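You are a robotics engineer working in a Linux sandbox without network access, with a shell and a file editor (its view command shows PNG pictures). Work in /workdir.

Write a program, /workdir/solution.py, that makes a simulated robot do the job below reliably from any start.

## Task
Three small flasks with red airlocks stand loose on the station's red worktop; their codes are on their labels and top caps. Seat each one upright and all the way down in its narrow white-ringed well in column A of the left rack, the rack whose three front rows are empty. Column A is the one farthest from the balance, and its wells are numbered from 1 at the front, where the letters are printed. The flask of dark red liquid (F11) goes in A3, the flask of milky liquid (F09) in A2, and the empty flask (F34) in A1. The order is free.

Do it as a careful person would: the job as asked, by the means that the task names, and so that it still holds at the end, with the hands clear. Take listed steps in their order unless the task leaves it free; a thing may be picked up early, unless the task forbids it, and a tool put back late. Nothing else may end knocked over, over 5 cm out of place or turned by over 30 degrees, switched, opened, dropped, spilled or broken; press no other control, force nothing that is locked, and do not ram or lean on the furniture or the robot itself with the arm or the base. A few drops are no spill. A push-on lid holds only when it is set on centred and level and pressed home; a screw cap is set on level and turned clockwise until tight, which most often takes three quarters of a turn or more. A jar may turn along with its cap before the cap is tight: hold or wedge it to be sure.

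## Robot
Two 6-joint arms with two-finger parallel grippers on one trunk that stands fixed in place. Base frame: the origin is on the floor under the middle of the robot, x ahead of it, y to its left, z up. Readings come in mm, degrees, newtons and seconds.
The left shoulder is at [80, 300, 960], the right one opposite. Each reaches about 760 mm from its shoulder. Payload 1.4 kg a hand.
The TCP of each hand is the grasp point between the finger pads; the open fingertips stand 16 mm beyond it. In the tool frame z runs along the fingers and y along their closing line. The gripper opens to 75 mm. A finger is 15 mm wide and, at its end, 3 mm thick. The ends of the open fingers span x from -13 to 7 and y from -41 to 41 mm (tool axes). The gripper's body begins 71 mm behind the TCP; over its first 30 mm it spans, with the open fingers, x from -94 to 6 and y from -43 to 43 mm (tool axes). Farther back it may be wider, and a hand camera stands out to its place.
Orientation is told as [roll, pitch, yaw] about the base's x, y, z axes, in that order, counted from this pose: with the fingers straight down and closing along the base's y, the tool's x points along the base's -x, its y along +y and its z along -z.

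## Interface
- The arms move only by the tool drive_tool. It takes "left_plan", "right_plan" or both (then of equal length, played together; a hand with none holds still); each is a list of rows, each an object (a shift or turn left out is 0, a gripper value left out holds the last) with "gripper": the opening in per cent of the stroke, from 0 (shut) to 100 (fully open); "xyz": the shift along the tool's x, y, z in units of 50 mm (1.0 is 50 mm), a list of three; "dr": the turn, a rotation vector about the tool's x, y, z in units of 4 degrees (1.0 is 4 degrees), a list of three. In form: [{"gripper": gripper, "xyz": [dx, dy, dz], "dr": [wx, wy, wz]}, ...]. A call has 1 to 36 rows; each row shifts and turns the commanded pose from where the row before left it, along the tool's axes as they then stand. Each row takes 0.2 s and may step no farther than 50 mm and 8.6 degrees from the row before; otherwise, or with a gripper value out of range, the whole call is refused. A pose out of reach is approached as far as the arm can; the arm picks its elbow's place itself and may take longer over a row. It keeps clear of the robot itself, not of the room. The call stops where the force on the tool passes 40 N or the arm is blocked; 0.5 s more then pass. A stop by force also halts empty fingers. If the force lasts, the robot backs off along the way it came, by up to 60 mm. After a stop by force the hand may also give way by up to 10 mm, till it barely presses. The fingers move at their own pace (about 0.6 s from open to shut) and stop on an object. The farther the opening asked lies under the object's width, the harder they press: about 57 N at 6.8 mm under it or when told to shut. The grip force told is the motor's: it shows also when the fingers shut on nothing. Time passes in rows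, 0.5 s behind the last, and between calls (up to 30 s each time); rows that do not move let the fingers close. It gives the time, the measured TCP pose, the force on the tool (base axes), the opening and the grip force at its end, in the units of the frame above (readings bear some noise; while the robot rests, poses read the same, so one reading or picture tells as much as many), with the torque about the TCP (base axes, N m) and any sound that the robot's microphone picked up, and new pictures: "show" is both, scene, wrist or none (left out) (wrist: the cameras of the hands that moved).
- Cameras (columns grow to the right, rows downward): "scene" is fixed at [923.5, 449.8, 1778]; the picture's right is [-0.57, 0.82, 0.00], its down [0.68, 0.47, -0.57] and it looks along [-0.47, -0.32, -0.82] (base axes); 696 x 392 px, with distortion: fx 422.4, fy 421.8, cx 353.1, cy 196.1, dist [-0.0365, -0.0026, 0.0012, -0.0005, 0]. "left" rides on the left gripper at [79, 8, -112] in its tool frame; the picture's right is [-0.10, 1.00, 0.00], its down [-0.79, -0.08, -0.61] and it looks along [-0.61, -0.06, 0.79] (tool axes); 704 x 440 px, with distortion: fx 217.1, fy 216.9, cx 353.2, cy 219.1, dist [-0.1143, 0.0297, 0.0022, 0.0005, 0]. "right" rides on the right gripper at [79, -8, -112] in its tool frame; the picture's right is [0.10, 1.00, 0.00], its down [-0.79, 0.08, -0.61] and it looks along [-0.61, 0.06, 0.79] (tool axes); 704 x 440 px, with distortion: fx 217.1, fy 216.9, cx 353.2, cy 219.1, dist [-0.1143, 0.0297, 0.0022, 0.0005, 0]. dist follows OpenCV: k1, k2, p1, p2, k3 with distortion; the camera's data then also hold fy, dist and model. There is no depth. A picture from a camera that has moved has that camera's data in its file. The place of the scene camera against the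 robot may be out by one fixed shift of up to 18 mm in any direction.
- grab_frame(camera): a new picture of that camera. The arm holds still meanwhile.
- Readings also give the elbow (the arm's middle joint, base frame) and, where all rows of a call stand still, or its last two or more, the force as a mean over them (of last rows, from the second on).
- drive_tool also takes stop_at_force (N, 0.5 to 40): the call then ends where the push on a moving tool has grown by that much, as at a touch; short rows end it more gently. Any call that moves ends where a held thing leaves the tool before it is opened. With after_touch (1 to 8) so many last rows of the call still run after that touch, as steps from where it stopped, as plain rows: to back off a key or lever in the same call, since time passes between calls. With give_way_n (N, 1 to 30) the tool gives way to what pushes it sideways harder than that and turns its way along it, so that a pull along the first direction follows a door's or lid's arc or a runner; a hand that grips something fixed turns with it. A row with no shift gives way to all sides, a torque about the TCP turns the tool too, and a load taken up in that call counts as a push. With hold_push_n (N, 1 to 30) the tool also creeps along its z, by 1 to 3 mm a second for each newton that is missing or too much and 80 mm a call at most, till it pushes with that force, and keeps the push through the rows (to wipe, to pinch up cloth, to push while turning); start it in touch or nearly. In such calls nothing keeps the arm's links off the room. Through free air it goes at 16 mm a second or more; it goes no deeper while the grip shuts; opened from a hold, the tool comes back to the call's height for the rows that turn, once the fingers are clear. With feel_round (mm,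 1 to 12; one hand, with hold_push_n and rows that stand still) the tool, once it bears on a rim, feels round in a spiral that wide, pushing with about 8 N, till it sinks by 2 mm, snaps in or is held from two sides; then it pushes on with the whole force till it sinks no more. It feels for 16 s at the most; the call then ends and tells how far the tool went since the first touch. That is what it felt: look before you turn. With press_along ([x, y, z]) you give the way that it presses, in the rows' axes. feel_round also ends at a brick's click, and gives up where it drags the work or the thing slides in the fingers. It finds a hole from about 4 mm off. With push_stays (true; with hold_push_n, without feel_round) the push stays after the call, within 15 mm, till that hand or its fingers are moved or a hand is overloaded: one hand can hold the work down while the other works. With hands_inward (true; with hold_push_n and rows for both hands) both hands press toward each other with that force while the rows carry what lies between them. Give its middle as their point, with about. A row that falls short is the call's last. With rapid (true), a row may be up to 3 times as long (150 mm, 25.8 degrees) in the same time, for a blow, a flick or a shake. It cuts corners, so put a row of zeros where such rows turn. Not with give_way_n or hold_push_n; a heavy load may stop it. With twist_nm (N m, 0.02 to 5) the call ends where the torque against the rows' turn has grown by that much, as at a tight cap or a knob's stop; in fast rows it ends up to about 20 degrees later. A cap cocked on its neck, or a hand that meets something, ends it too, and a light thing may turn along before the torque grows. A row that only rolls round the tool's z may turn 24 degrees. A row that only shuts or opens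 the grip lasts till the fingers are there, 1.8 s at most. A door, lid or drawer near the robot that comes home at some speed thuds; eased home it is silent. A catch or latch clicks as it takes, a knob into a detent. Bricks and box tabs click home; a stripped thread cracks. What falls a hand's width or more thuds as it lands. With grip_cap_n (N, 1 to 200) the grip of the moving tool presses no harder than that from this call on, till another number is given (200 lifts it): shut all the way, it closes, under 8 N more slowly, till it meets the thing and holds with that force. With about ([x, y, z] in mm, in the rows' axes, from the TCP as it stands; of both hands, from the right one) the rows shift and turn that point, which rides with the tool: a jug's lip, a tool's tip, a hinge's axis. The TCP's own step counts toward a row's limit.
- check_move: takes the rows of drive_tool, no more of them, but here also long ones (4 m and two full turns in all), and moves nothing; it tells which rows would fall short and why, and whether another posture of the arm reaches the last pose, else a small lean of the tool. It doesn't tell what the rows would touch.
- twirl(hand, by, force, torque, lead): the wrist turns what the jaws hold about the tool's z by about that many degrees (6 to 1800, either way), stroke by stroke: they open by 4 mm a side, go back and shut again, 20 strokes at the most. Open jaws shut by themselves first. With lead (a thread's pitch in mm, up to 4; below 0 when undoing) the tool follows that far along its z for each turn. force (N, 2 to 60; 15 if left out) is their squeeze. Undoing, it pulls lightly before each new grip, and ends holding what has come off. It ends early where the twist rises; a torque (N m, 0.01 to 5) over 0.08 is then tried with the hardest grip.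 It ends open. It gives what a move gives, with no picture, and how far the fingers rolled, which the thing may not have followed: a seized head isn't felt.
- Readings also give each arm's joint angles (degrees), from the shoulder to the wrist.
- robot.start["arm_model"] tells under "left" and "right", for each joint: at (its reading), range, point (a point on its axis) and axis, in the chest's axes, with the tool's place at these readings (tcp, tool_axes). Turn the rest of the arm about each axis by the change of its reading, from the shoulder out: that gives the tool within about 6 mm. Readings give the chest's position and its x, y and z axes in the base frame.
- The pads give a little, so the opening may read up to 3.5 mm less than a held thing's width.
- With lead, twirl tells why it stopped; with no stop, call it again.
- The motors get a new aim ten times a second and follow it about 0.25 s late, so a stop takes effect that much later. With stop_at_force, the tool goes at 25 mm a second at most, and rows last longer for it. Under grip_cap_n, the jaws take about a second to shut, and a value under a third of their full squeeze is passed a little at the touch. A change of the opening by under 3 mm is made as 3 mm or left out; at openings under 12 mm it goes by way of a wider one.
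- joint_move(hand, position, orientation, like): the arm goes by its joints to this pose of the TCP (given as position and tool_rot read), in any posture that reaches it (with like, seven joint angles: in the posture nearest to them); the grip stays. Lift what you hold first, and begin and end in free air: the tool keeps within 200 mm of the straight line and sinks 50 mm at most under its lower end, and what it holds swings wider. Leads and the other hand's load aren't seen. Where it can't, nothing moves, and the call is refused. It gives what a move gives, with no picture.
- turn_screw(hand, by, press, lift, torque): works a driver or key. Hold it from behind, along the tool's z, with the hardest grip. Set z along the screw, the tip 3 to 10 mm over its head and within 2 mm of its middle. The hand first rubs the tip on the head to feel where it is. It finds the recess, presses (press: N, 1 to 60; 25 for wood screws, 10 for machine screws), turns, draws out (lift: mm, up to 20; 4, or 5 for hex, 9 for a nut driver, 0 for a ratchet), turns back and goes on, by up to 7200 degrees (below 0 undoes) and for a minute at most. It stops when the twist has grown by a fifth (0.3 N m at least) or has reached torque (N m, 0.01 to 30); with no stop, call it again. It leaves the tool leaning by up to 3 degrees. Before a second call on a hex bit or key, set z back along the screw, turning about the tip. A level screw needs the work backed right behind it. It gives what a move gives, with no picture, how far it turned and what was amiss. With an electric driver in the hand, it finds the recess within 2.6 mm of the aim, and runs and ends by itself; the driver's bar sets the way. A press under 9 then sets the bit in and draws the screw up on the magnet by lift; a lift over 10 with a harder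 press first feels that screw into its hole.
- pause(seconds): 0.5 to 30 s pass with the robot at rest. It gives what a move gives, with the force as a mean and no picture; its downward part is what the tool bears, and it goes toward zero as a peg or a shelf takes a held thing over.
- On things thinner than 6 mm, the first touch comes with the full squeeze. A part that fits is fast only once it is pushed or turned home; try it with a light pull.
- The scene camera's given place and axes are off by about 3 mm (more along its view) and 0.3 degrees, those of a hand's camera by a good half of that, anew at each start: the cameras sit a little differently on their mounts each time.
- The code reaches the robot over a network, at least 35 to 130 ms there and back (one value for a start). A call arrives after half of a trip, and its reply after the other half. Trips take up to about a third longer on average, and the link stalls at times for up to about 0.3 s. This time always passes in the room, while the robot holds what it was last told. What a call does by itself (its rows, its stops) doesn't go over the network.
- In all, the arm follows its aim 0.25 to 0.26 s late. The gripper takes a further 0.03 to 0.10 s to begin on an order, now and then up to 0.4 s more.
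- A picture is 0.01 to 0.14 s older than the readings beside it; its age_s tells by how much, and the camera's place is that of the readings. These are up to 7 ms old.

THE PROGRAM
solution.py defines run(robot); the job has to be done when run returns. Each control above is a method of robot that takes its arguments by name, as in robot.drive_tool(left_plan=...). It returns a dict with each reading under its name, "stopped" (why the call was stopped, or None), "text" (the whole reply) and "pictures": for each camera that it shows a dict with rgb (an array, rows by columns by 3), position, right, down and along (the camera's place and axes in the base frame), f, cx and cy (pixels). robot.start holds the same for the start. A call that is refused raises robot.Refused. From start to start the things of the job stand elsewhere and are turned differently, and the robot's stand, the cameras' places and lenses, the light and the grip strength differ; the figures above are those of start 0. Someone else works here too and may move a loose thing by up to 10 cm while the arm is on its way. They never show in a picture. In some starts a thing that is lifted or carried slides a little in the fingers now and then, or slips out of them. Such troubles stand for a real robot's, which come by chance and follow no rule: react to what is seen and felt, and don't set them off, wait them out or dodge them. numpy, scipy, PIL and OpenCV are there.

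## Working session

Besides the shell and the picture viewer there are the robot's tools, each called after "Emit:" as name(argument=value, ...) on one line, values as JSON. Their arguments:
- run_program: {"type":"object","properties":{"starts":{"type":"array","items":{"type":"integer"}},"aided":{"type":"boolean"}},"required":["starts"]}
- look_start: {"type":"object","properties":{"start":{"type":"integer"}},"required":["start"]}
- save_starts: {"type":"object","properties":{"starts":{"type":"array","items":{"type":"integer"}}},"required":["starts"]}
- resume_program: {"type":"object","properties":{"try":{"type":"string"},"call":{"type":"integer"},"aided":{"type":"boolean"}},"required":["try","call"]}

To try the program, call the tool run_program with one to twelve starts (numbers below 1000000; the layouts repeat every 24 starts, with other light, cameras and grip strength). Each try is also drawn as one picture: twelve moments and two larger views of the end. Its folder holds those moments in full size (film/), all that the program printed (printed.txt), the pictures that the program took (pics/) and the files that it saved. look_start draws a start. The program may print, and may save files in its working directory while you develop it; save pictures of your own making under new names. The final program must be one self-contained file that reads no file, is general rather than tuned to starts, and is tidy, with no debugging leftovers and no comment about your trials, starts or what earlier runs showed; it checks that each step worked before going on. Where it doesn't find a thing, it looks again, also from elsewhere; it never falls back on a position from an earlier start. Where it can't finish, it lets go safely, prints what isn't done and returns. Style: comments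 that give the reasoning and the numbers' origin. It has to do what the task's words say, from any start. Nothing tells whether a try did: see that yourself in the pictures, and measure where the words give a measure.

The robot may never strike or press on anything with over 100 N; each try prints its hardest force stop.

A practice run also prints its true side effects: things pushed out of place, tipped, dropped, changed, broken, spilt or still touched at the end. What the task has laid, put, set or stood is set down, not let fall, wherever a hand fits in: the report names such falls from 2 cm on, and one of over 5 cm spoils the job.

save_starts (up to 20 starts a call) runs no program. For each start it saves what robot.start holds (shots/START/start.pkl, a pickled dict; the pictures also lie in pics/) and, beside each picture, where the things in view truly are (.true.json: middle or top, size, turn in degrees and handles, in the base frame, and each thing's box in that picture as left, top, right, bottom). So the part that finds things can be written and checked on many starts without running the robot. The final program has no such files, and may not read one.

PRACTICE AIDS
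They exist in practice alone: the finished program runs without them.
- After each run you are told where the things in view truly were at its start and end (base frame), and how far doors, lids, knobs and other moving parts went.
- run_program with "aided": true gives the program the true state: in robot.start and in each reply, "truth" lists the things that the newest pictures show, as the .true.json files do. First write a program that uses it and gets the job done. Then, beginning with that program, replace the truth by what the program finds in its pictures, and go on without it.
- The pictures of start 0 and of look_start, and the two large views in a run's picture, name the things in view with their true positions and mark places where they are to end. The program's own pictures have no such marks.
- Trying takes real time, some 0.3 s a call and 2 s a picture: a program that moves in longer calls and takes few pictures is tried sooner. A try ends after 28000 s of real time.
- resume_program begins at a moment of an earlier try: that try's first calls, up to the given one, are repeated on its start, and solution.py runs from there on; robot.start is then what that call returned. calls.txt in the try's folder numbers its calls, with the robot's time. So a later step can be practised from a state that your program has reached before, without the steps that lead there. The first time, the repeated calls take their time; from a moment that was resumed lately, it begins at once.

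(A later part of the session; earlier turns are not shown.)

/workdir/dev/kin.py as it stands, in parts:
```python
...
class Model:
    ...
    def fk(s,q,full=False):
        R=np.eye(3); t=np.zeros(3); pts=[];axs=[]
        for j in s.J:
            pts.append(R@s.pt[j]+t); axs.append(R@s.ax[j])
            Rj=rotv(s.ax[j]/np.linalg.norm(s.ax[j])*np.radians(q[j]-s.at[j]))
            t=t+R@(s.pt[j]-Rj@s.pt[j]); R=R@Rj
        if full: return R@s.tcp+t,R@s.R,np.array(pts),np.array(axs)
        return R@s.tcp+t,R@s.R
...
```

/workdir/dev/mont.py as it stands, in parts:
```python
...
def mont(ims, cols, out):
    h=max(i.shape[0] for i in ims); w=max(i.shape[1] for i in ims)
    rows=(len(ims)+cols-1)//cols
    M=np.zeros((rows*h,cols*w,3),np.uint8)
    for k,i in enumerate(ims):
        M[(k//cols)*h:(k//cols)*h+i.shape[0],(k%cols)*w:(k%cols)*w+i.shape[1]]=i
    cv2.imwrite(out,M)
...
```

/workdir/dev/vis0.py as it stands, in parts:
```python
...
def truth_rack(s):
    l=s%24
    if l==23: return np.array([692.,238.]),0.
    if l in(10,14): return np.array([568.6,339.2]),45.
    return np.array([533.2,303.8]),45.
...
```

```bash
cd /workdir; ls; ls dev; cat dev/kin.py; cat dev/xbase.py
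```

```text
dev
pics
runs
shots
solution.py
start0
a.png
b.png
ba.py
errs.py
errs2.pkl
errs2.py
errs3.py
fits0.pkl
g.pkl
jq.py
kin.py
m0.png
m1.png
mont.py
rack0.py
vis0.py
x1.py
x2.py
x3.py
x4.py
xbase.py
import numpy as np
from scipy.spatial.transform import Rotation as Rot
from scipy.optimize import least_squares
DOWN=np.diag([-1.,1.,-1.])
def rotv(v): return Rot.from_rotvec(np.asarray(v,float)).as_matrix()
def logr(R): return Rot.from_matrix(R).as_rotvec()
def rpy2R(rpy): return Rot.from_euler('xyz',rpy,degrees=True).as_matrix()@DOWN
def R2rpy(R): return Rot.from_matrix(R@DOWN).as_euler('xyz',degrees=True)
def toolR(az,pitch,roll=0):
    """fingers point along azimuth az, pitch degrees below the horizontal"""
    return Rot.from_euler('z',az,degrees=True).as_matrix()@Rot.from_euler('y',pitch-90,degrees=True).as_matrix()@DOWN@Rot.from_euler('z',roll,degrees=True).as_matrix()
class Model:
    def __init__(s,start,side):
        m=start['arm_model'][side]; c=np.array(start['chest position'])
        s.at=np.array(m['at']); s.rng=np.array(m['range']); s.pt=np.array(m['point'])+c; s.ax=np.array(m['axis'])
        s.tcp=np.array(m['tcp'])+c; s.R=np.array(m['tool_axes']).T
        s.J=[0,1,3,4,5,6]
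    def fk(s,q,full=False):
        R=np.eye(3); t=np.zeros(3); pts=[];axs=[]
        for j in s.J:
            pts.append(R@s.pt[j]+t); axs.append(R@s.ax[j])
            Rj=rotv(s.ax[j]/np.linalg.norm(s.ax[j])*np.radians(q[j]-s.at[j]))
            t=t+R@(s.pt[j]-Rj@s.pt[j]); R=R@Rj
        if full: return R@s.tcp+t,R@s.R,np.array(pts),np.array(axs)
        return R@s.tcp+t,R@s.R
    def ik(s,p,R,q0=None):
        q0=np.array(s.at if q0 is None else q0,float)
        def f(x):
            q=q0.copy(); q[s.J]=x; pp,RR=s.fk(q); return np.r_[pp-p,200*logr(RR@R.T)]
        lo,hi=s.rng[s.J,0].copy(),s.rng[s.J,1].copy(); lo[2]=14
        r=least_squares(f,np.clip(q0[s.J],lo+.1,hi-.1),bounds=(lo,hi))
        q=q0.copy(); q[s.J]=r.x; return q,np.linalg.norm(r.fun)
import pickle
np.set_printoptions(precision=1,suppress=True,linewidth=150)
LOG=[]
def rec(tag,r,**kw):
    LOG.append(dict(tag=tag,r=r,**kw)); return r
def save():
    pickle.dump(LOG,open('log.pkl','wb'))
class Arm:
    def __init__(s,robot,side):
        s.robot=robot; s.side=side; s.r=robot.start; s.M=Model(robot.start,side) if 'arm_model' in robot.start else None
        s.p,s.R=s.read()
    def read(s): return np.array(s.r[s.side+'_position']),rpy2R(s.r[s.side+'_tool_rot'])
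    def go(s,p,R=None,step=30,turn=6,grip=None,show=None,hold=0,tag='',**kw):
        p=np.array(p,float); R=s.R if R is None else R
        w=logr(s.R.T@R); n=max(1,int(np.ceil(max(np.linalg.norm(p-s.p)/step,np.degrees(np.linalg.norm(w))/turn))))
        rows=[]
        for k in range(n):
            Rk=s.R@rotv(w*k/n)
            rows.append({'xyz':list(map(float,Rk.T@(p-s.p)/n/50)),'dr':list(map(float,np.degrees(w)/n/4))})
        rows+=[{'xyz':[0,0,0]} for _ in range(hold)]
        if grip is not None: rows[0]['gripper']=grip
        if show: kw['show']=show
        s.r=s.robot.drive_tool(**{s.side+'_plan':rows},**kw); s.p,s.R=p,R
        rec(tag,s.r,cmd=(p,R),side=s.side)
        pp,RR=s.read()
        print(tag,s.side,'t',s.r['time_s'],'cmd',p,'err',pp-p,'rot',np.degrees(logr(RR@R.T)),'F',s.r[s.side+'_ft_force'],'w',s.r[s.side+'_width'],s.r['stopped'])
        return s.r
def polar(side,r,az,z):
    return np.array([60+r*np.cos(np.radians(az)),(300 if side=='left' else -300)+r*np.sin(np.radians(az)),z])
```

```bash
cd /workdir; cat dev/vis0.py; cat dev/rack0.py; cat dev/errs3.py; cat dev/x4.py; cat dev/mont.py
```

```text
import numpy as np, cv2, pickle, json
from kin import *
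class Cam:
    def __init__(s,p):
        s.rgb=p['rgb']; s.C=np.array(p['position'],float); R=np.array([p['right'],p['down'],p['along']]).T
        u,_,vt=np.linalg.svd(R); s.R=u@vt
        s.f=np.array([p['f'],p['fy']]); s.c=np.array([p['cx'],p['cy']]); s.k=np.array(p['dist']); s.h,s.w=s.rgb.shape[:2]
        s.C0,s.R0=s.C.copy(),s.R.copy()
    def proj(s,X,C=None,R=None):
        C=s.C if C is None else C; R=s.R if R is None else R
        P=(X-C)@R; z=np.maximum(P[...,2],1e-3); x=P[...,0]/z; y=P[...,1]/z; r2=x*x+y*y
        ok=(P[...,2]>1)&(r2<(6 if s.f[0]<300 else 2)); r2=np.minimum(r2,20)
        k1,k2,p1,p2,k3=s.k; g=1+r2*(k1+r2*(k2+r2*k3))
        uv=np.stack([x*g+2*p1*x*y+p2*(r2+2*x*x),y*g+p1*(r2+2*y*y)+2*p2*x*y],-1)*s.f+s.c
        return uv,ok&(uv[...,0]>1)&(uv[...,0]<s.w-2)&(uv[...,1]>1)&(uv[...,1]<s.h-2)
    def ray(s,uv):
        K=np.array([[s.f[0],0,s.c[0]],[0,s.f[1],s.c[1]],[0,0,1]])
        xy=cv2.undistortPointsIter(np.asarray(uv,float).reshape(-1,1,2),K,s.k,None,None,(3,50,1e-9)).reshape(-1,2)
        d=np.c_[xy,np.ones(len(xy))]@s.R.T; return d/np.linalg.norm(d,axis=1,keepdims=True)
def sample(im,uv):
    sh=uv.shape[:-1]; u=uv.reshape(-1,2).astype(np.float32); n=len(u); pad=(-n)%256
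    u=np.r_[u,np.zeros((pad,2),np.float32)].reshape(-1,256,2)
    o=cv2.remap(im,u[...,0],u[...,1],cv2.INTER_LINEAR,borderMode=cv2.BORDER_REPLICATE)
    return o.reshape((-1,)+im.shape[2:])[:n].reshape(sh+im.shape[2:])
def truth_rack(s):
    l=s%24
    if l==23: return np.array([692.,238.]),0.
    if l in(10,14): return np.array([568.6,339.2]),45.
    return np.array([533.2,303.8]),45.
def rack2base(X,o,a):
    R=Rot.from_euler('z',a,degrees=True).as_matrix(); return X@R.T+np.r_[o,0]
from vis0 import *
# params: per ring type: 4 edges (r,z)
G0=dict(pitch=89.,w=np.array([[43.5,955],[43.5,952],[32,955],[32,943.]]),b=np.array([[43.5,954],[43.5,952],[39.5,955],[39.5,938.]]))
WELLS=[(i,j,'w' if j==0 else 'b') for i in range(3) for j in range(5)]+[(3,3,'w'),(3,4,'w'),(4,4,'w'),(5,4,'w')]
def points(g,C,n=40):
    """edge points in rack frame seen from C: X, tangent, dark-side direction, ids"""
    out=[]
    t=np.linspace(0,2*np.pi,n,endpoint=False); e=np.c_[np.cos(t),np.sin(t),0*t]; T=np.c_[-np.sin(t),np.cos(t),0*t]
    for k,(i,j,ty) in enumerate(WELLS):
        c=np.array([g['pitch']*i,-g['pitch']*j,0.]); p=g[ty]
        for m in range(4):
            X=c+p[m,0]*e+[0,0,p[m,1]]; V=X-C; far=(V[:,:2]*e[:,:2]).sum(1)>0
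            if m==0: ok=far
            if m==1: ok=~far
            if m==2:
                Y=X+V*((p[3,1]-2-X[:,2])/V[:,2])[:,None]; ok=~far&(np.linalg.norm((Y-c)[:,:2],axis=1)<p[3,0])
            if m==3:
                Y=X+V*((p[2,1]+2-X[:,2])/V[:,2])[:,None]; ok=far&(np.linalg.norm((Y-c)[:,:2],axis=1)<p[2,0])
            if m<2:
                for (i2,j2) in [(i+1,j),(i-1,j),(i,j+1),(i,j-1)]:
                    if i2>=0 and 0<=j2<5:
                        Y=X+V*((953-X[:,2])/V[:,2])[:,None]
                        ok=ok&(np.hypot(Y[:,0]-89*i2,Y[:,1]+89*j2)>50)
            for a in np.nonzero(ok)[0]: out.append((k,m,ty=='w',t[a]))
    return np.array(out)
def geom(g,ids):
    k=ids[:,0].astype(int); m=ids[:,1].astype(int); w=ids[:,2]>0; t=ids[:,3]
    W=np.array([(i,-j) for i,j,_ in WELLS])*g['pitch']; p=np.where(w[:,None],g['w'][m],g['b'][m])
    e=np.c_[np.cos(t),np.sin(t),0*t]; X=np.c_[W[k]+p[:,:1]*e[:,:2],p[:,1]]
    return X,np.c_[-np.sin(t),np.cos(t),0*t],e*np.where(m<2,1,-1)[:,None]
def normals(c,X,T,D):
    u,ok=c.proj(X); a=c.proj(X+T*.5)[0]-u; b=c.proj(X+D*.5)[0]-u
    n=np.c_[-a[:,1],a[:,0]]; n/=np.linalg.norm(n,axis=1,keepdims=True)+1e-9; n*=np.sign((n*b).sum(1))[:,None]
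    return u,n,ok
def search(G,u,n,rng):
    s=np.arange(-rng-1,rng+1.01,.5); t=np.c_[-n[:,1],n[:,0]]
    pr=sum(sample(G,u[:,None]+s[None,:,None]*n[:,None]+k*t[:,None]) for k in(-1,0,1))/3
    d=pr[:,:-4]-pr[:,4:]; s=s[2:-2]
    k=np.argmax(d[:,1:-1]*np.exp(-.5*(s[1:-1]/(rng*.8))**2),1)+1; i=np.arange(len(k))
    a,b,c=d[i,k-1],d[i,k],d[i,k+1]; ok=(b>=a)&(b>=c)&(b>6)
    return s[k]+.25*(a-c)/np.minimum(a-2*b+c,-1e-6),ok,b
def fit(c,g,rngs=(5,4,3,2,2,2),prior=(15,.1)):
    G=cv2.GaussianBlur(c.rgb[...,1].astype(np.float32),(0,0),.6)
    C0,R0=c.C.copy(),c.R.copy(); x=np.zeros(6)
    for rng in rngs:
        ids=points(g,c.C); X,T,D=geom(g,ids); u,n,ok=normals(c,X,T,D)
        off,good,_=search(G,u,n,rng); tot=ok.sum(); ok&=good
        X,n,q,ids=X[ok],n[ok],(u+off[:,None]*n)[ok],ids[ok]
        def f(x): return np.r_[((c.proj(X,C0+x[:3],rotv(x[3:])@R0)[0]-q)*n).sum(1),x[:3]/prior[0],x[3:]/prior[1]]
        r=least_squares(f,x,loss='cauchy',f_scale=max(.4,rng/5),x_scale=[1,1,1,.003,.003,.003]); x=r.x
        c.C,c.R=C0+x[:3],rotv(x[3:])@R0
    res=r.fun[:-6]
    return dict(ids=ids,n=n,q=q,res=res,frac=(np.abs(res)<.7).sum()/tot,tot=tot)
def coarse(c,g,axes,steps):
    G=cv2.GaussianBlur(c.rgb[...,1].astype(np.float32),(0,0),1.0); G=np.sqrt(G+5)
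    ids=points(g,c.C,20); X,T,D=geom(g,ids); u,n,ok=normals(c,X,T,D); best=(-1e9,None)
    import itertools
    for v in itertools.product(*steps):
        x=np.array(v)@axes; u,ok=c.proj(X,c.C+x[:3],rotv(x[3:])@c.R)
        sc=((sample(G,u-1.5*n)-sample(G,u+1.5*n))*ok).sum()
        if sc>best[0]: best=(sc,x)
    x=best[1]; c.C,c.R=c.C+x[:3],rotv(x[3:])@c.R
def to_rack(c,s):
    o,a=truth_rack(s); R=Rot.from_euler('z',a,degrees=True).as_matrix()
    c.C=R.T@(c.C-np.r_[o,0]); c.R=R.T@c.R; c.C0,c.R0=c.C.copy(),c.R.copy(); return R
def draw(c,g,k=1):
    im=(255*(c.rgb[...,::-1]/255.)**.7).astype(np.uint8); im=cv2.resize(im,None,fx=k,fy=k,interpolation=cv2.INTER_CUBIC)
    X,T,D=geom(g,points(g,c.C)); u,ok=c.proj(X)
    for p in u[ok]: im[int((p[1]+.5)*k),int((p[0]+.5)*k)]=(0,255,0)
    return im
import sys,pickle; sys.path.insert(0,'dev')
from kin import *
np.set_printoptions(precision=1,suppress=True,linewidth=170)
O=pickle.load(open('dev/errs2.pkl','rb'))
def skew(v): return np.array([[0,-v[2],v[1]],[v[2],0,-v[0]],[-v[1],v[0],0]])
for mode in ['joint','joint+tool','joint+tool+base','all']:
  allres=[];X=[]
  for s in [1,2,4,5,6,7,9,12,13,14,19,23]:
    st=pickle.load(open(f'shots/{s}/start.pkl','rb')); M=Model(st,'left'); A=[];y=[]
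    for (s2,i),o in O.items():
        if s2!=s or o['side']!='left': continue
        p,R,pts,axs=M.fk(o['q'],True); d=np.pi/180
        J=np.r_[np.cross(axs,p-pts).T*d,axs.T]
        T=np.block([[R,np.zeros((3,3))],[np.zeros((3,3)),R]])
        B=np.block([[np.eye(3),-skew(p-pts[0])*d],[np.zeros((3,3)),np.eye(3)]])
        tau=np.array([np.cross(axs[j],(pts[5]+p)/2-pts[j])[2] for j in range(6)])/300
        A.append(np.c_[J,T,B,J*tau]); y.append(np.r_[o['dp'],np.degrees(o['dr'])])
    A=np.concatenate(A); y=np.concatenate(y); w=np.tile([1,1,1,5,5,5],len(y)//6)
    sig=np.r_[[2]*6,[5]*3,[2]*3,[5]*3,[.5]*3,[1]*6]
    if mode=='joint': sig[6:]=1e-6
    if mode=='joint+tool': sig[12:]=1e-6
    if mode=='joint+tool+base': sig[18:]=1e-6
    x=np.linalg.solve((A*w[:,None]).T@(A*w[:,None])+np.diag(1/sig**2),(A*w[:,None]).T@(w*y))
    res=(y-A@x).reshape(-1,6); allres.append(res); X.append(x)
    if mode in('joint','all'): print(s,x[sig>1e-3],'rms',res.std(0))
  allres=np.array(allres); print(mode,np.sqrt((allres**2).mean((0,1))).round(2))
  if mode in('joint','all'): print(allres.mean(0))
def run(robot):
    rec('start',robot.start)
    L=Arm(robot,'left'); Rr=Arm(robot,'right')
    try:
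        Rr.go(Rr.p+[0,0,110]); Rr.go(polar('right',280,0,1200),toolR(0,45))
        L.go(L.p+[0,0,110],tag='up'); az=np.degrees(np.arctan2(L.p[1]-300,L.p[0]-60))
        L.go(polar('left',260,az,1200),toolR(0,48),tag='hi')
        for r,az,z,th,y in [(280,40,1200,45,0),(260,20,1170,35,10),(520,20,1180,22,0)]:
            Rr.go(polar('right',r,az,z),toolR(az+y,th),tag='v',show='wrist',hold=1)
        Rr.go(polar('right',280,-15,1200),toolR(-15,45))
        for r,az,z,th,y in [(260,0,1200,48,0),(260,-35,1200,48,0),(420,-35,1200,38,0),(560,-35,1190,22,25),(600,12,1170,15,-28),(520,7,1150,30,-20),(440,0,1140,40,0),(280,-25,1160,35,0)]:
            L.go(polar('left',r,az,z),toolR(az+y,th),tag='v',show='wrist',hold=1)
    finally: save()
import cv2, numpy as np, sys
def mont(ims, cols, out):
    h=max(i.shape[0] for i in ims); w=max(i.shape[1] for i in ims)
    rows=(len(ims)+cols-1)//cols
    M=np.zeros((rows*h,cols*w,3),np.uint8)
    for k,i in enumerate(ims):
        M[(k//cols)*h:(k//cols)*h+i.shape[0],(k%cols)*w:(k%cols)*w+i.shape[1]]=i
    cv2.imwrite(out,M)
def crop(f,x0,y0,x1,y1,k,flip=True,g=0.7):
    im=cv2.imread(f) if isinstance(f,str) else f
    if flip: im=im[::-1,::-1]
    im=(255*(im[y0:y1,x0:x1]/255.)**g).astype(np.uint8)
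    return cv2.resize(im,None,fx=k,fy=k,interpolation=cv2.INTER_CUBIC)
```

View /workdir/start0/pics/000_scene.png

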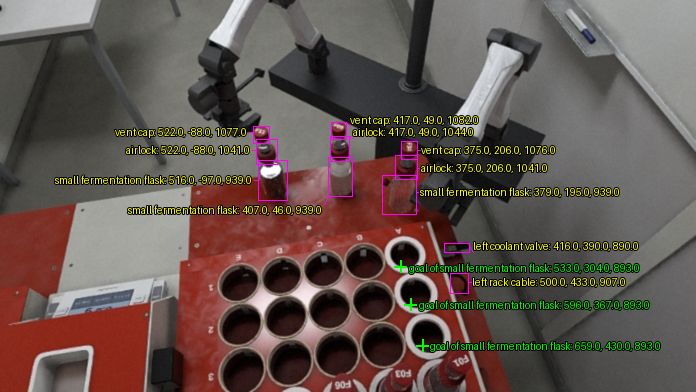

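```bash
cd /workdir; cat > dev/showlog.py <<'E'
import sys,pickle,cv2,numpy as np
sys.path.insert(0,'dev')
from mont import *
L=pickle.load(open(sys.argv[1],'rb')); ims=[]
idx=[int(a) for a in sys.argv[3:]]
k=0
for i,e in enumerate(L):
    for cam,p in e['r'].get('pictures',{}).items():
        if cam=='scene': continue
        if e['tag']=='start': continue
        if not idx or k in idx:
            im=np.ascontiguousarray(p['rgb'][::-1,::-1,::-1]); im=(255*(im/255.)**.8).astype(np.uint8)
            cv2.putText(im,f'{k} {i} {cam} {e["tag"]}',(5,15),0,.5,(0,255,255),1); ims.append(im)
        k+=1
mont(ims,2,sys.argv[2])
E
python dev/showlog.py runs/009_start13/log.pkl dev/a.png 0 1 3 4 5 8 9 10; python - <<'E'
import json,glob
for s in range(24):
    t=json.load(open(f'/workdir/shots/{s}/pics/000_scene.true.json'))
    tt=t if isinstance(t,list) else t.get('things',t)
    if s==0: print(tt)
E
```

```text
[{'name': 'small fermentation flask', 'centre': [516.0, -97.0, 939.0], 'size': [58.0, 80.0, 159.0], 'yaw': -30.0, 'tilt': 0, 'foot_top_z': [860.0, 1019.0], 'box': [258, 160, 287, 200]}, {'name': 'left rack well A3', 'top': [659.0, 430.0, 893.0], 'size': [64.0, 64.0], 'yaw': -45.0}, {'name': 'small fermentation flask', 'centre': [407.0, 46.0, 939.0], 'size': [58.0, 80.0, 159.0], 'yaw': -70.0, 'tilt': 0, 'foot_top_z': [860.0, 1019.0], 'box': [328, 157, 352, 196]}, {'name': 'left rack well A2', 'top': [596.0, 367.0, 893.0], 'size': [64.0, 64.0], 'yaw': -45.0}, {'name': 'small fermentation flask', 'centre': [379.0, 195.0, 939.0], 'size': [58.0, 80.0, 159.0], 'yaw': 19.0, 'tilt': 0, 'foot_top_z': [860.0, 1019.0], 'box': [382, 175, 416, 214]}, {'name': 'left rack well A1', 'top': [533.0, 304.0, 893.0], 'size': [64.0, 64.0], 'yaw': -45.0}, {'name': 'left coolant valve', 'centre':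 [416.0, 390.0, 890.0], 'handles': [[412.0, 394.0, 891.0]], 'moves': 'turns', 'axis': [0.0, 0.0, 1.0], 'pivot': [438.0, 368.0, 890.0], 'now': 0.0, 'shut_open': [0.0, 90.0], 'box': [444, 243, 469, 252]}, {'name': 'airlock', 'centre': [375.0, 206.0, 1041.0], 'size': [44.0, 44.0, 83.0], 'yaw': 19.0, 'tilt': 0, 'foot_top_z': [999.0, 1082.0], 'box': [395, 155, 417, 179]}, {'name': 'vent cap', 'centre': [375.0, 206.0, 1076.0], 'size': [32.0, 32.0, 22.0], 'yaw': 19.0, 'tilt': 0, 'foot_top_z': [1065.0, 1087.0], 'box': [401, 141, 417, 159]}, {'name': 'left rack cable', 'centre': [500.0, 433.0, 907.0], 'corners': [[499.0, 449.0, 869.0], [496.0, 445.0, 888.0], [513.0, 406.0, 930.0], [513.0, 406.0, 930.0]], 'top_z': 930.0, 'box': [450, 273, 468, 293]}, {'name': 'airlock', 'centre': [522.0, -88.0, 1041.0], 'size': [44.0, 44.0, 84.0], 'yaw': -30.0, 'tilt': 0, 'foot_top_z': [999.0, 1083.0], 'box': [256, 139, 277, 164]}, {'name': 'airlock', 'centre': [417.0, 49.0, 1044.0], 'size': [44.0, 44.0, 89.0], 'yaw': -70.0, 'tilt': 0, 'foot_top_z': [999.0, 1089.0], 'box': [330, 136, 349, 161]}, {'name': 'vent cap', 'centre': [522.0, -88.0, 1077.0], 'size': [32.0, 32.0, 22.0], 'yaw': -30.0, 'tilt': 0, 'foot_top_z': [1066.0, 1088.0], 'box': [253, 126, 269, 143]}, {'name': 'vent cap', 'centre': [417.0, 49.0, 1082.0], 'size': [32.0, 32.0, 22.0], 'yaw': -70.0, 'tilt': 0, 'foot_top_z': [1071.0, 1093.0], 'box': [331, 122, 346, 139]}]
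```

View /workdir/dev/a.png

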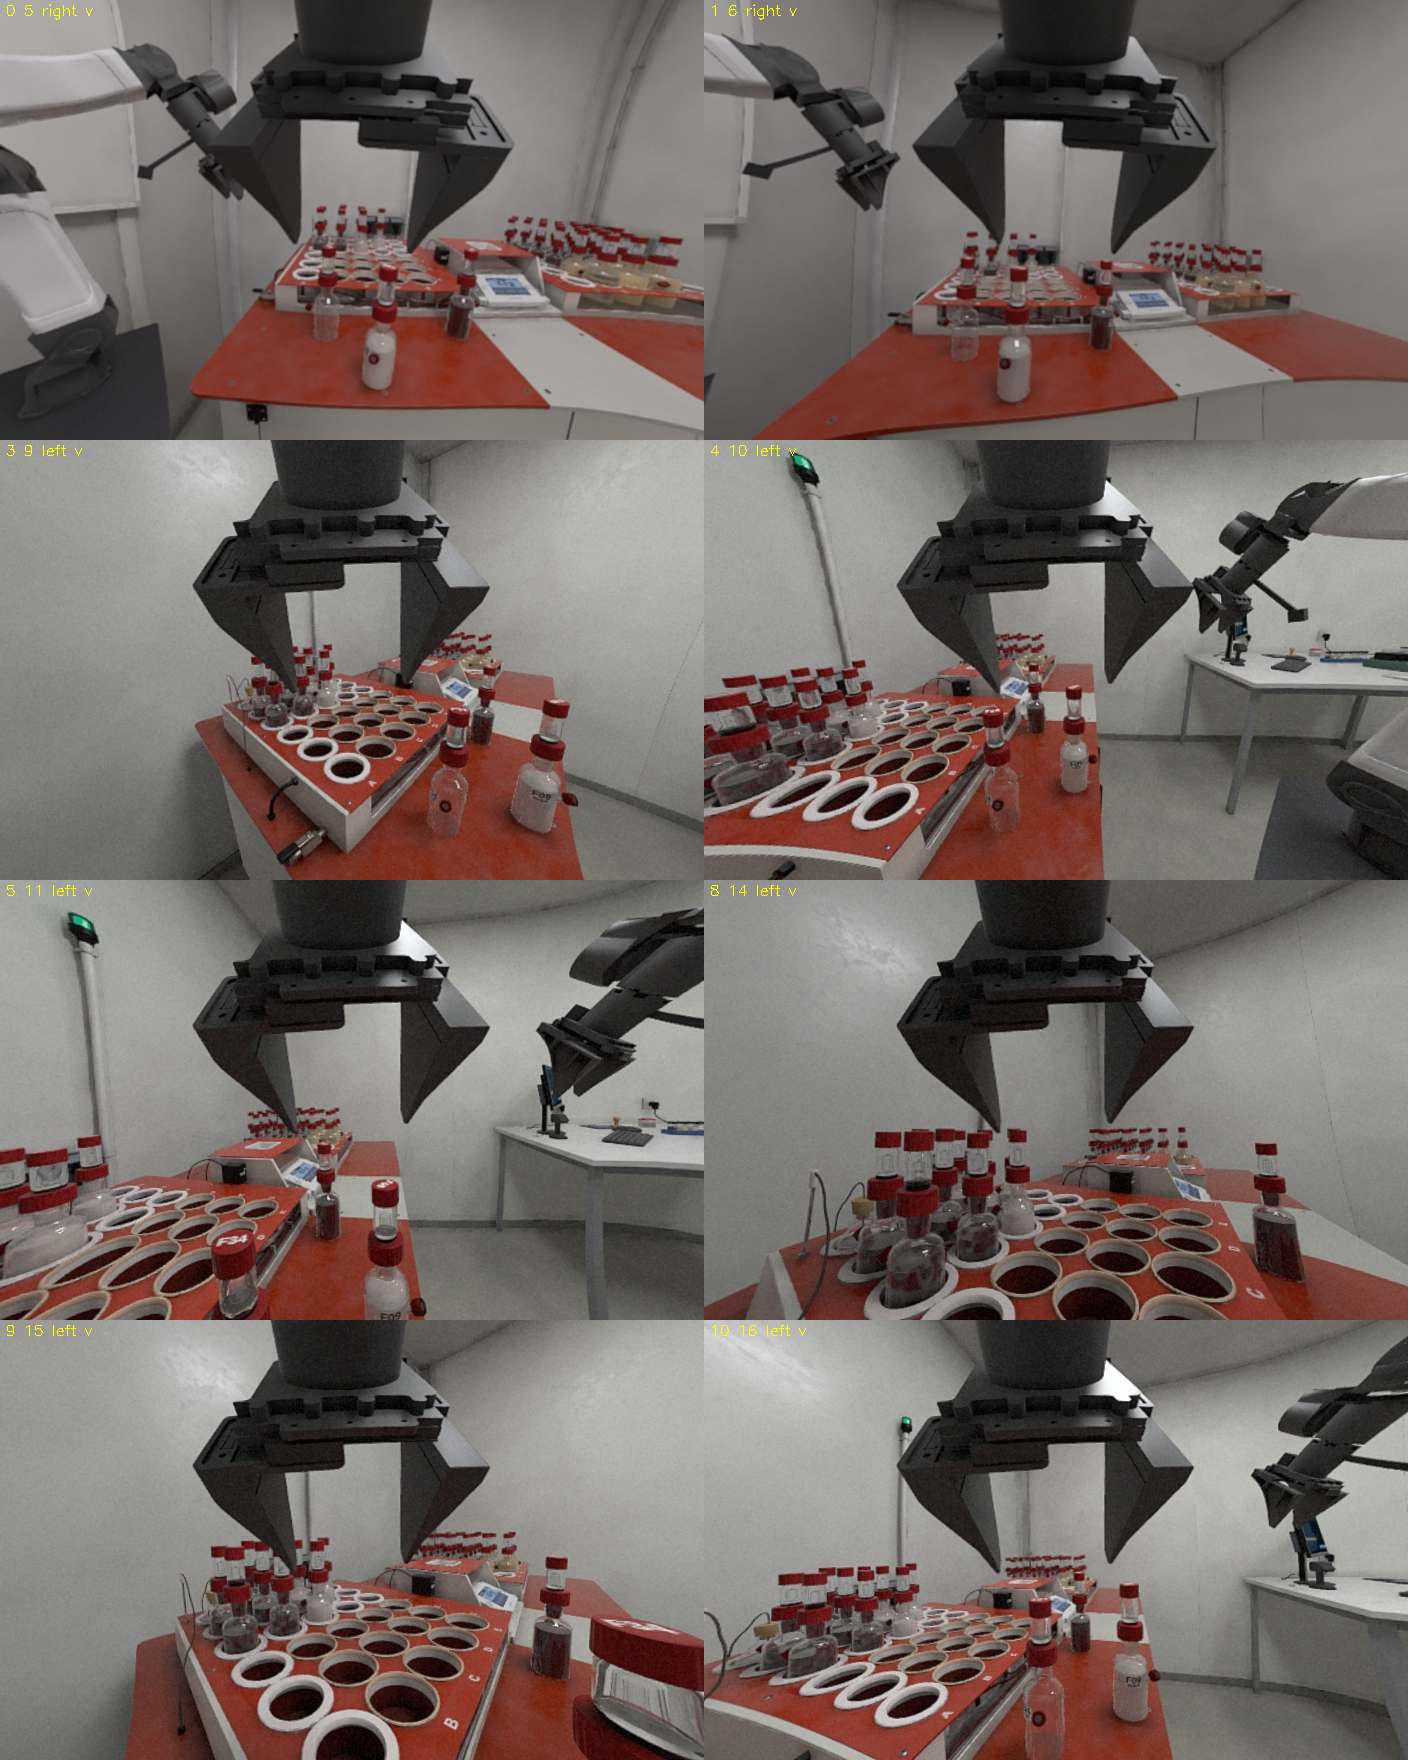

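```bash
cd /workdir; cat > dev/lay.py <<'E'
import pickle,json,sys,numpy as np
sys.path.insert(0,'/workdir/dev')
from vis0 import *
def layout(s):
    t=json.load(open(f'/workdir/shots/{s%24}/pics/000_scene.true.json'))
    out={}
    for f in ['scene','left','right']:
      for ss in [s%24,s%24+24]:
        try: t=json.load(open(f'/workdir/shots/{ss}/pics/000_{f}.true.json'))
        except Exception: continue
        for e in t:
            if e['name']=='airlock' and e['foot_top_z'][0]<1005:
                k={83:'F34',84:'F11',89:'F09'}[int(e['size'][2])]; out[k]=(np.array(e['centre'][:2]),e['yaw'])
    return out
if __name__=='__main__':
  np.set_printoptions(precision=3,suppress=True,linewidth=150)
  st=pickle.load(open('shots/0/start.pkl','rb')); m=st['arm_model']['left']
  for k in m: print(k,np.array(m[k]).tolist())
  M=Model(st,'left'); p,R,pts,axs=M.fk(np.array([0,0,0,0,0,90,0.]),True); print(p,R,pts,axs)
  for s in range(24):
    o,a=truth_rack(s); L=layout(s); Rz=Rot.from_euler('z',a,degrees=True).as_matrix()[:2,:2]
    st=pickle.load(open(f'shots/{s}/start.pkl','rb'))
    print(s,' '.join(f"{k} uv({(Rz.T@(L[k][0]-o))[0]:.0f},{(Rz.T@(L[k][0]-o))[1]:.0f}) r{np.hypot(*(L[k][0]-[60,300])):.0f} az{np.degrees(np.arctan2(*(L[k][0]-[60,300])[::-1])):.0f} y{L[k][1]:.0f}|" for k in ['F11','F09','F34'] if k in L),np.round(st['left_position']).astype(int).tolist(),np.round(st['right_position']).astype(int).tolist())
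E
python dev/lay.py; cat dev/jq.py
```

```text
at [-0.22, 7.98, 0.0, 118.36, 53.35, 89.62, -0.31]
range [[-148.0, 173.0], [-88.0, 118.0], [0.0, 0.0], [2.0, 175.0], [-88.0, 88.0], [2.0, 178.0], [-118.0, 118.0]]
point [[60.0, 300.0, -40.9], [80.0, 300.1, 0.0], [80.0, 300.1, 0.0], [116.7, 300.2, 261.4], [349.6, 301.1, 164.6], [389.4, 301.3, 90.8], [350.1, 300.9, 55.3]]
axis [[0.0, 0.0, -1.0], [-0.0039, 1.0, 0.0], [0.0, 0.0, 0.0], [-0.0039, 1.0, 0.0], [-0.0039, 1.0, 0.0], [1.0, 0.0039, 0.0053], [-0.0053, 0.0066, 1.0]]
slides [False, False, False, False, False, False, False]
tcp [306.8, 300.1, -76.0]
tool_axes [[-1.0, 0.0015, -0.0053], [0.0016, 1.0, -0.0066], [0.0053, -0.0066, -1.0]]
[  64.123  299.903 1709.398] [[ 1. -0.  0.]
 [ 0.  1.  0.]
 [-0. -0.  1.]] [[  60.     299.9    919.2  ]
 [  80.     299.923  960.1  ]
 [  80.055  299.88  1224.064]
 [  20.017  299.868 1469.031]
 [ -19.383  299.911 1543.045]
 [  20.11   299.9   1578.333]] [[ 0.  0. -1.]
 [-0.  1.  0.]
 [-0.  1.  0.]
 [-0.  1.  0.]
 [-1. -0.  0.]
 [-0. -0. -1.]]
import sys,glob,pickle; sys.path.insert(0,'dev')
from kin import *
np.set_printoptions(precision=2,suppress=True,linewidth=170)
def show(run,side='left'):
    L=pickle.load(open(run+'/log.pkl','rb')); M=Model(L[0]['r'],side); qp=M.at.copy()
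    for e in L:
        if e.get('side')!=side: continue
        q=np.array(e['r'][side+'_joint angles']); qc,err=M.ik(*e['cmd'],q)
        qr,_=M.ik(np.array(e['r'][side+'_position']),rpy2R(e['r'][side+'_tool_rot']),q)
        print('%6s'%e['tag'],'move',(qc-qp)[M.J].round(1),'err',(q-qc)[M.J],'fk',np.abs(qr-q).max().round(2)); qp=qc
if __name__=='__main__':
    for r in sys.argv[1:]: show(r)Traceback (most recent call last):
  File "/workdir/dev/lay.py", line 21, in <module>
    o,a=truth_rack(s); L=layout(s); Rz=Rot.from_euler('z',a,degrees=True).as_matrix()[:2,:2]
                         ~~~~~~^^^
  File "/workdir/dev/lay.py", line 12, in layout
    if e['name']=='airlock' and e['foot_top_z'][0]<1005:
       ~^^^^^^^^
TypeError: string indices must be integers, not 'str'
```

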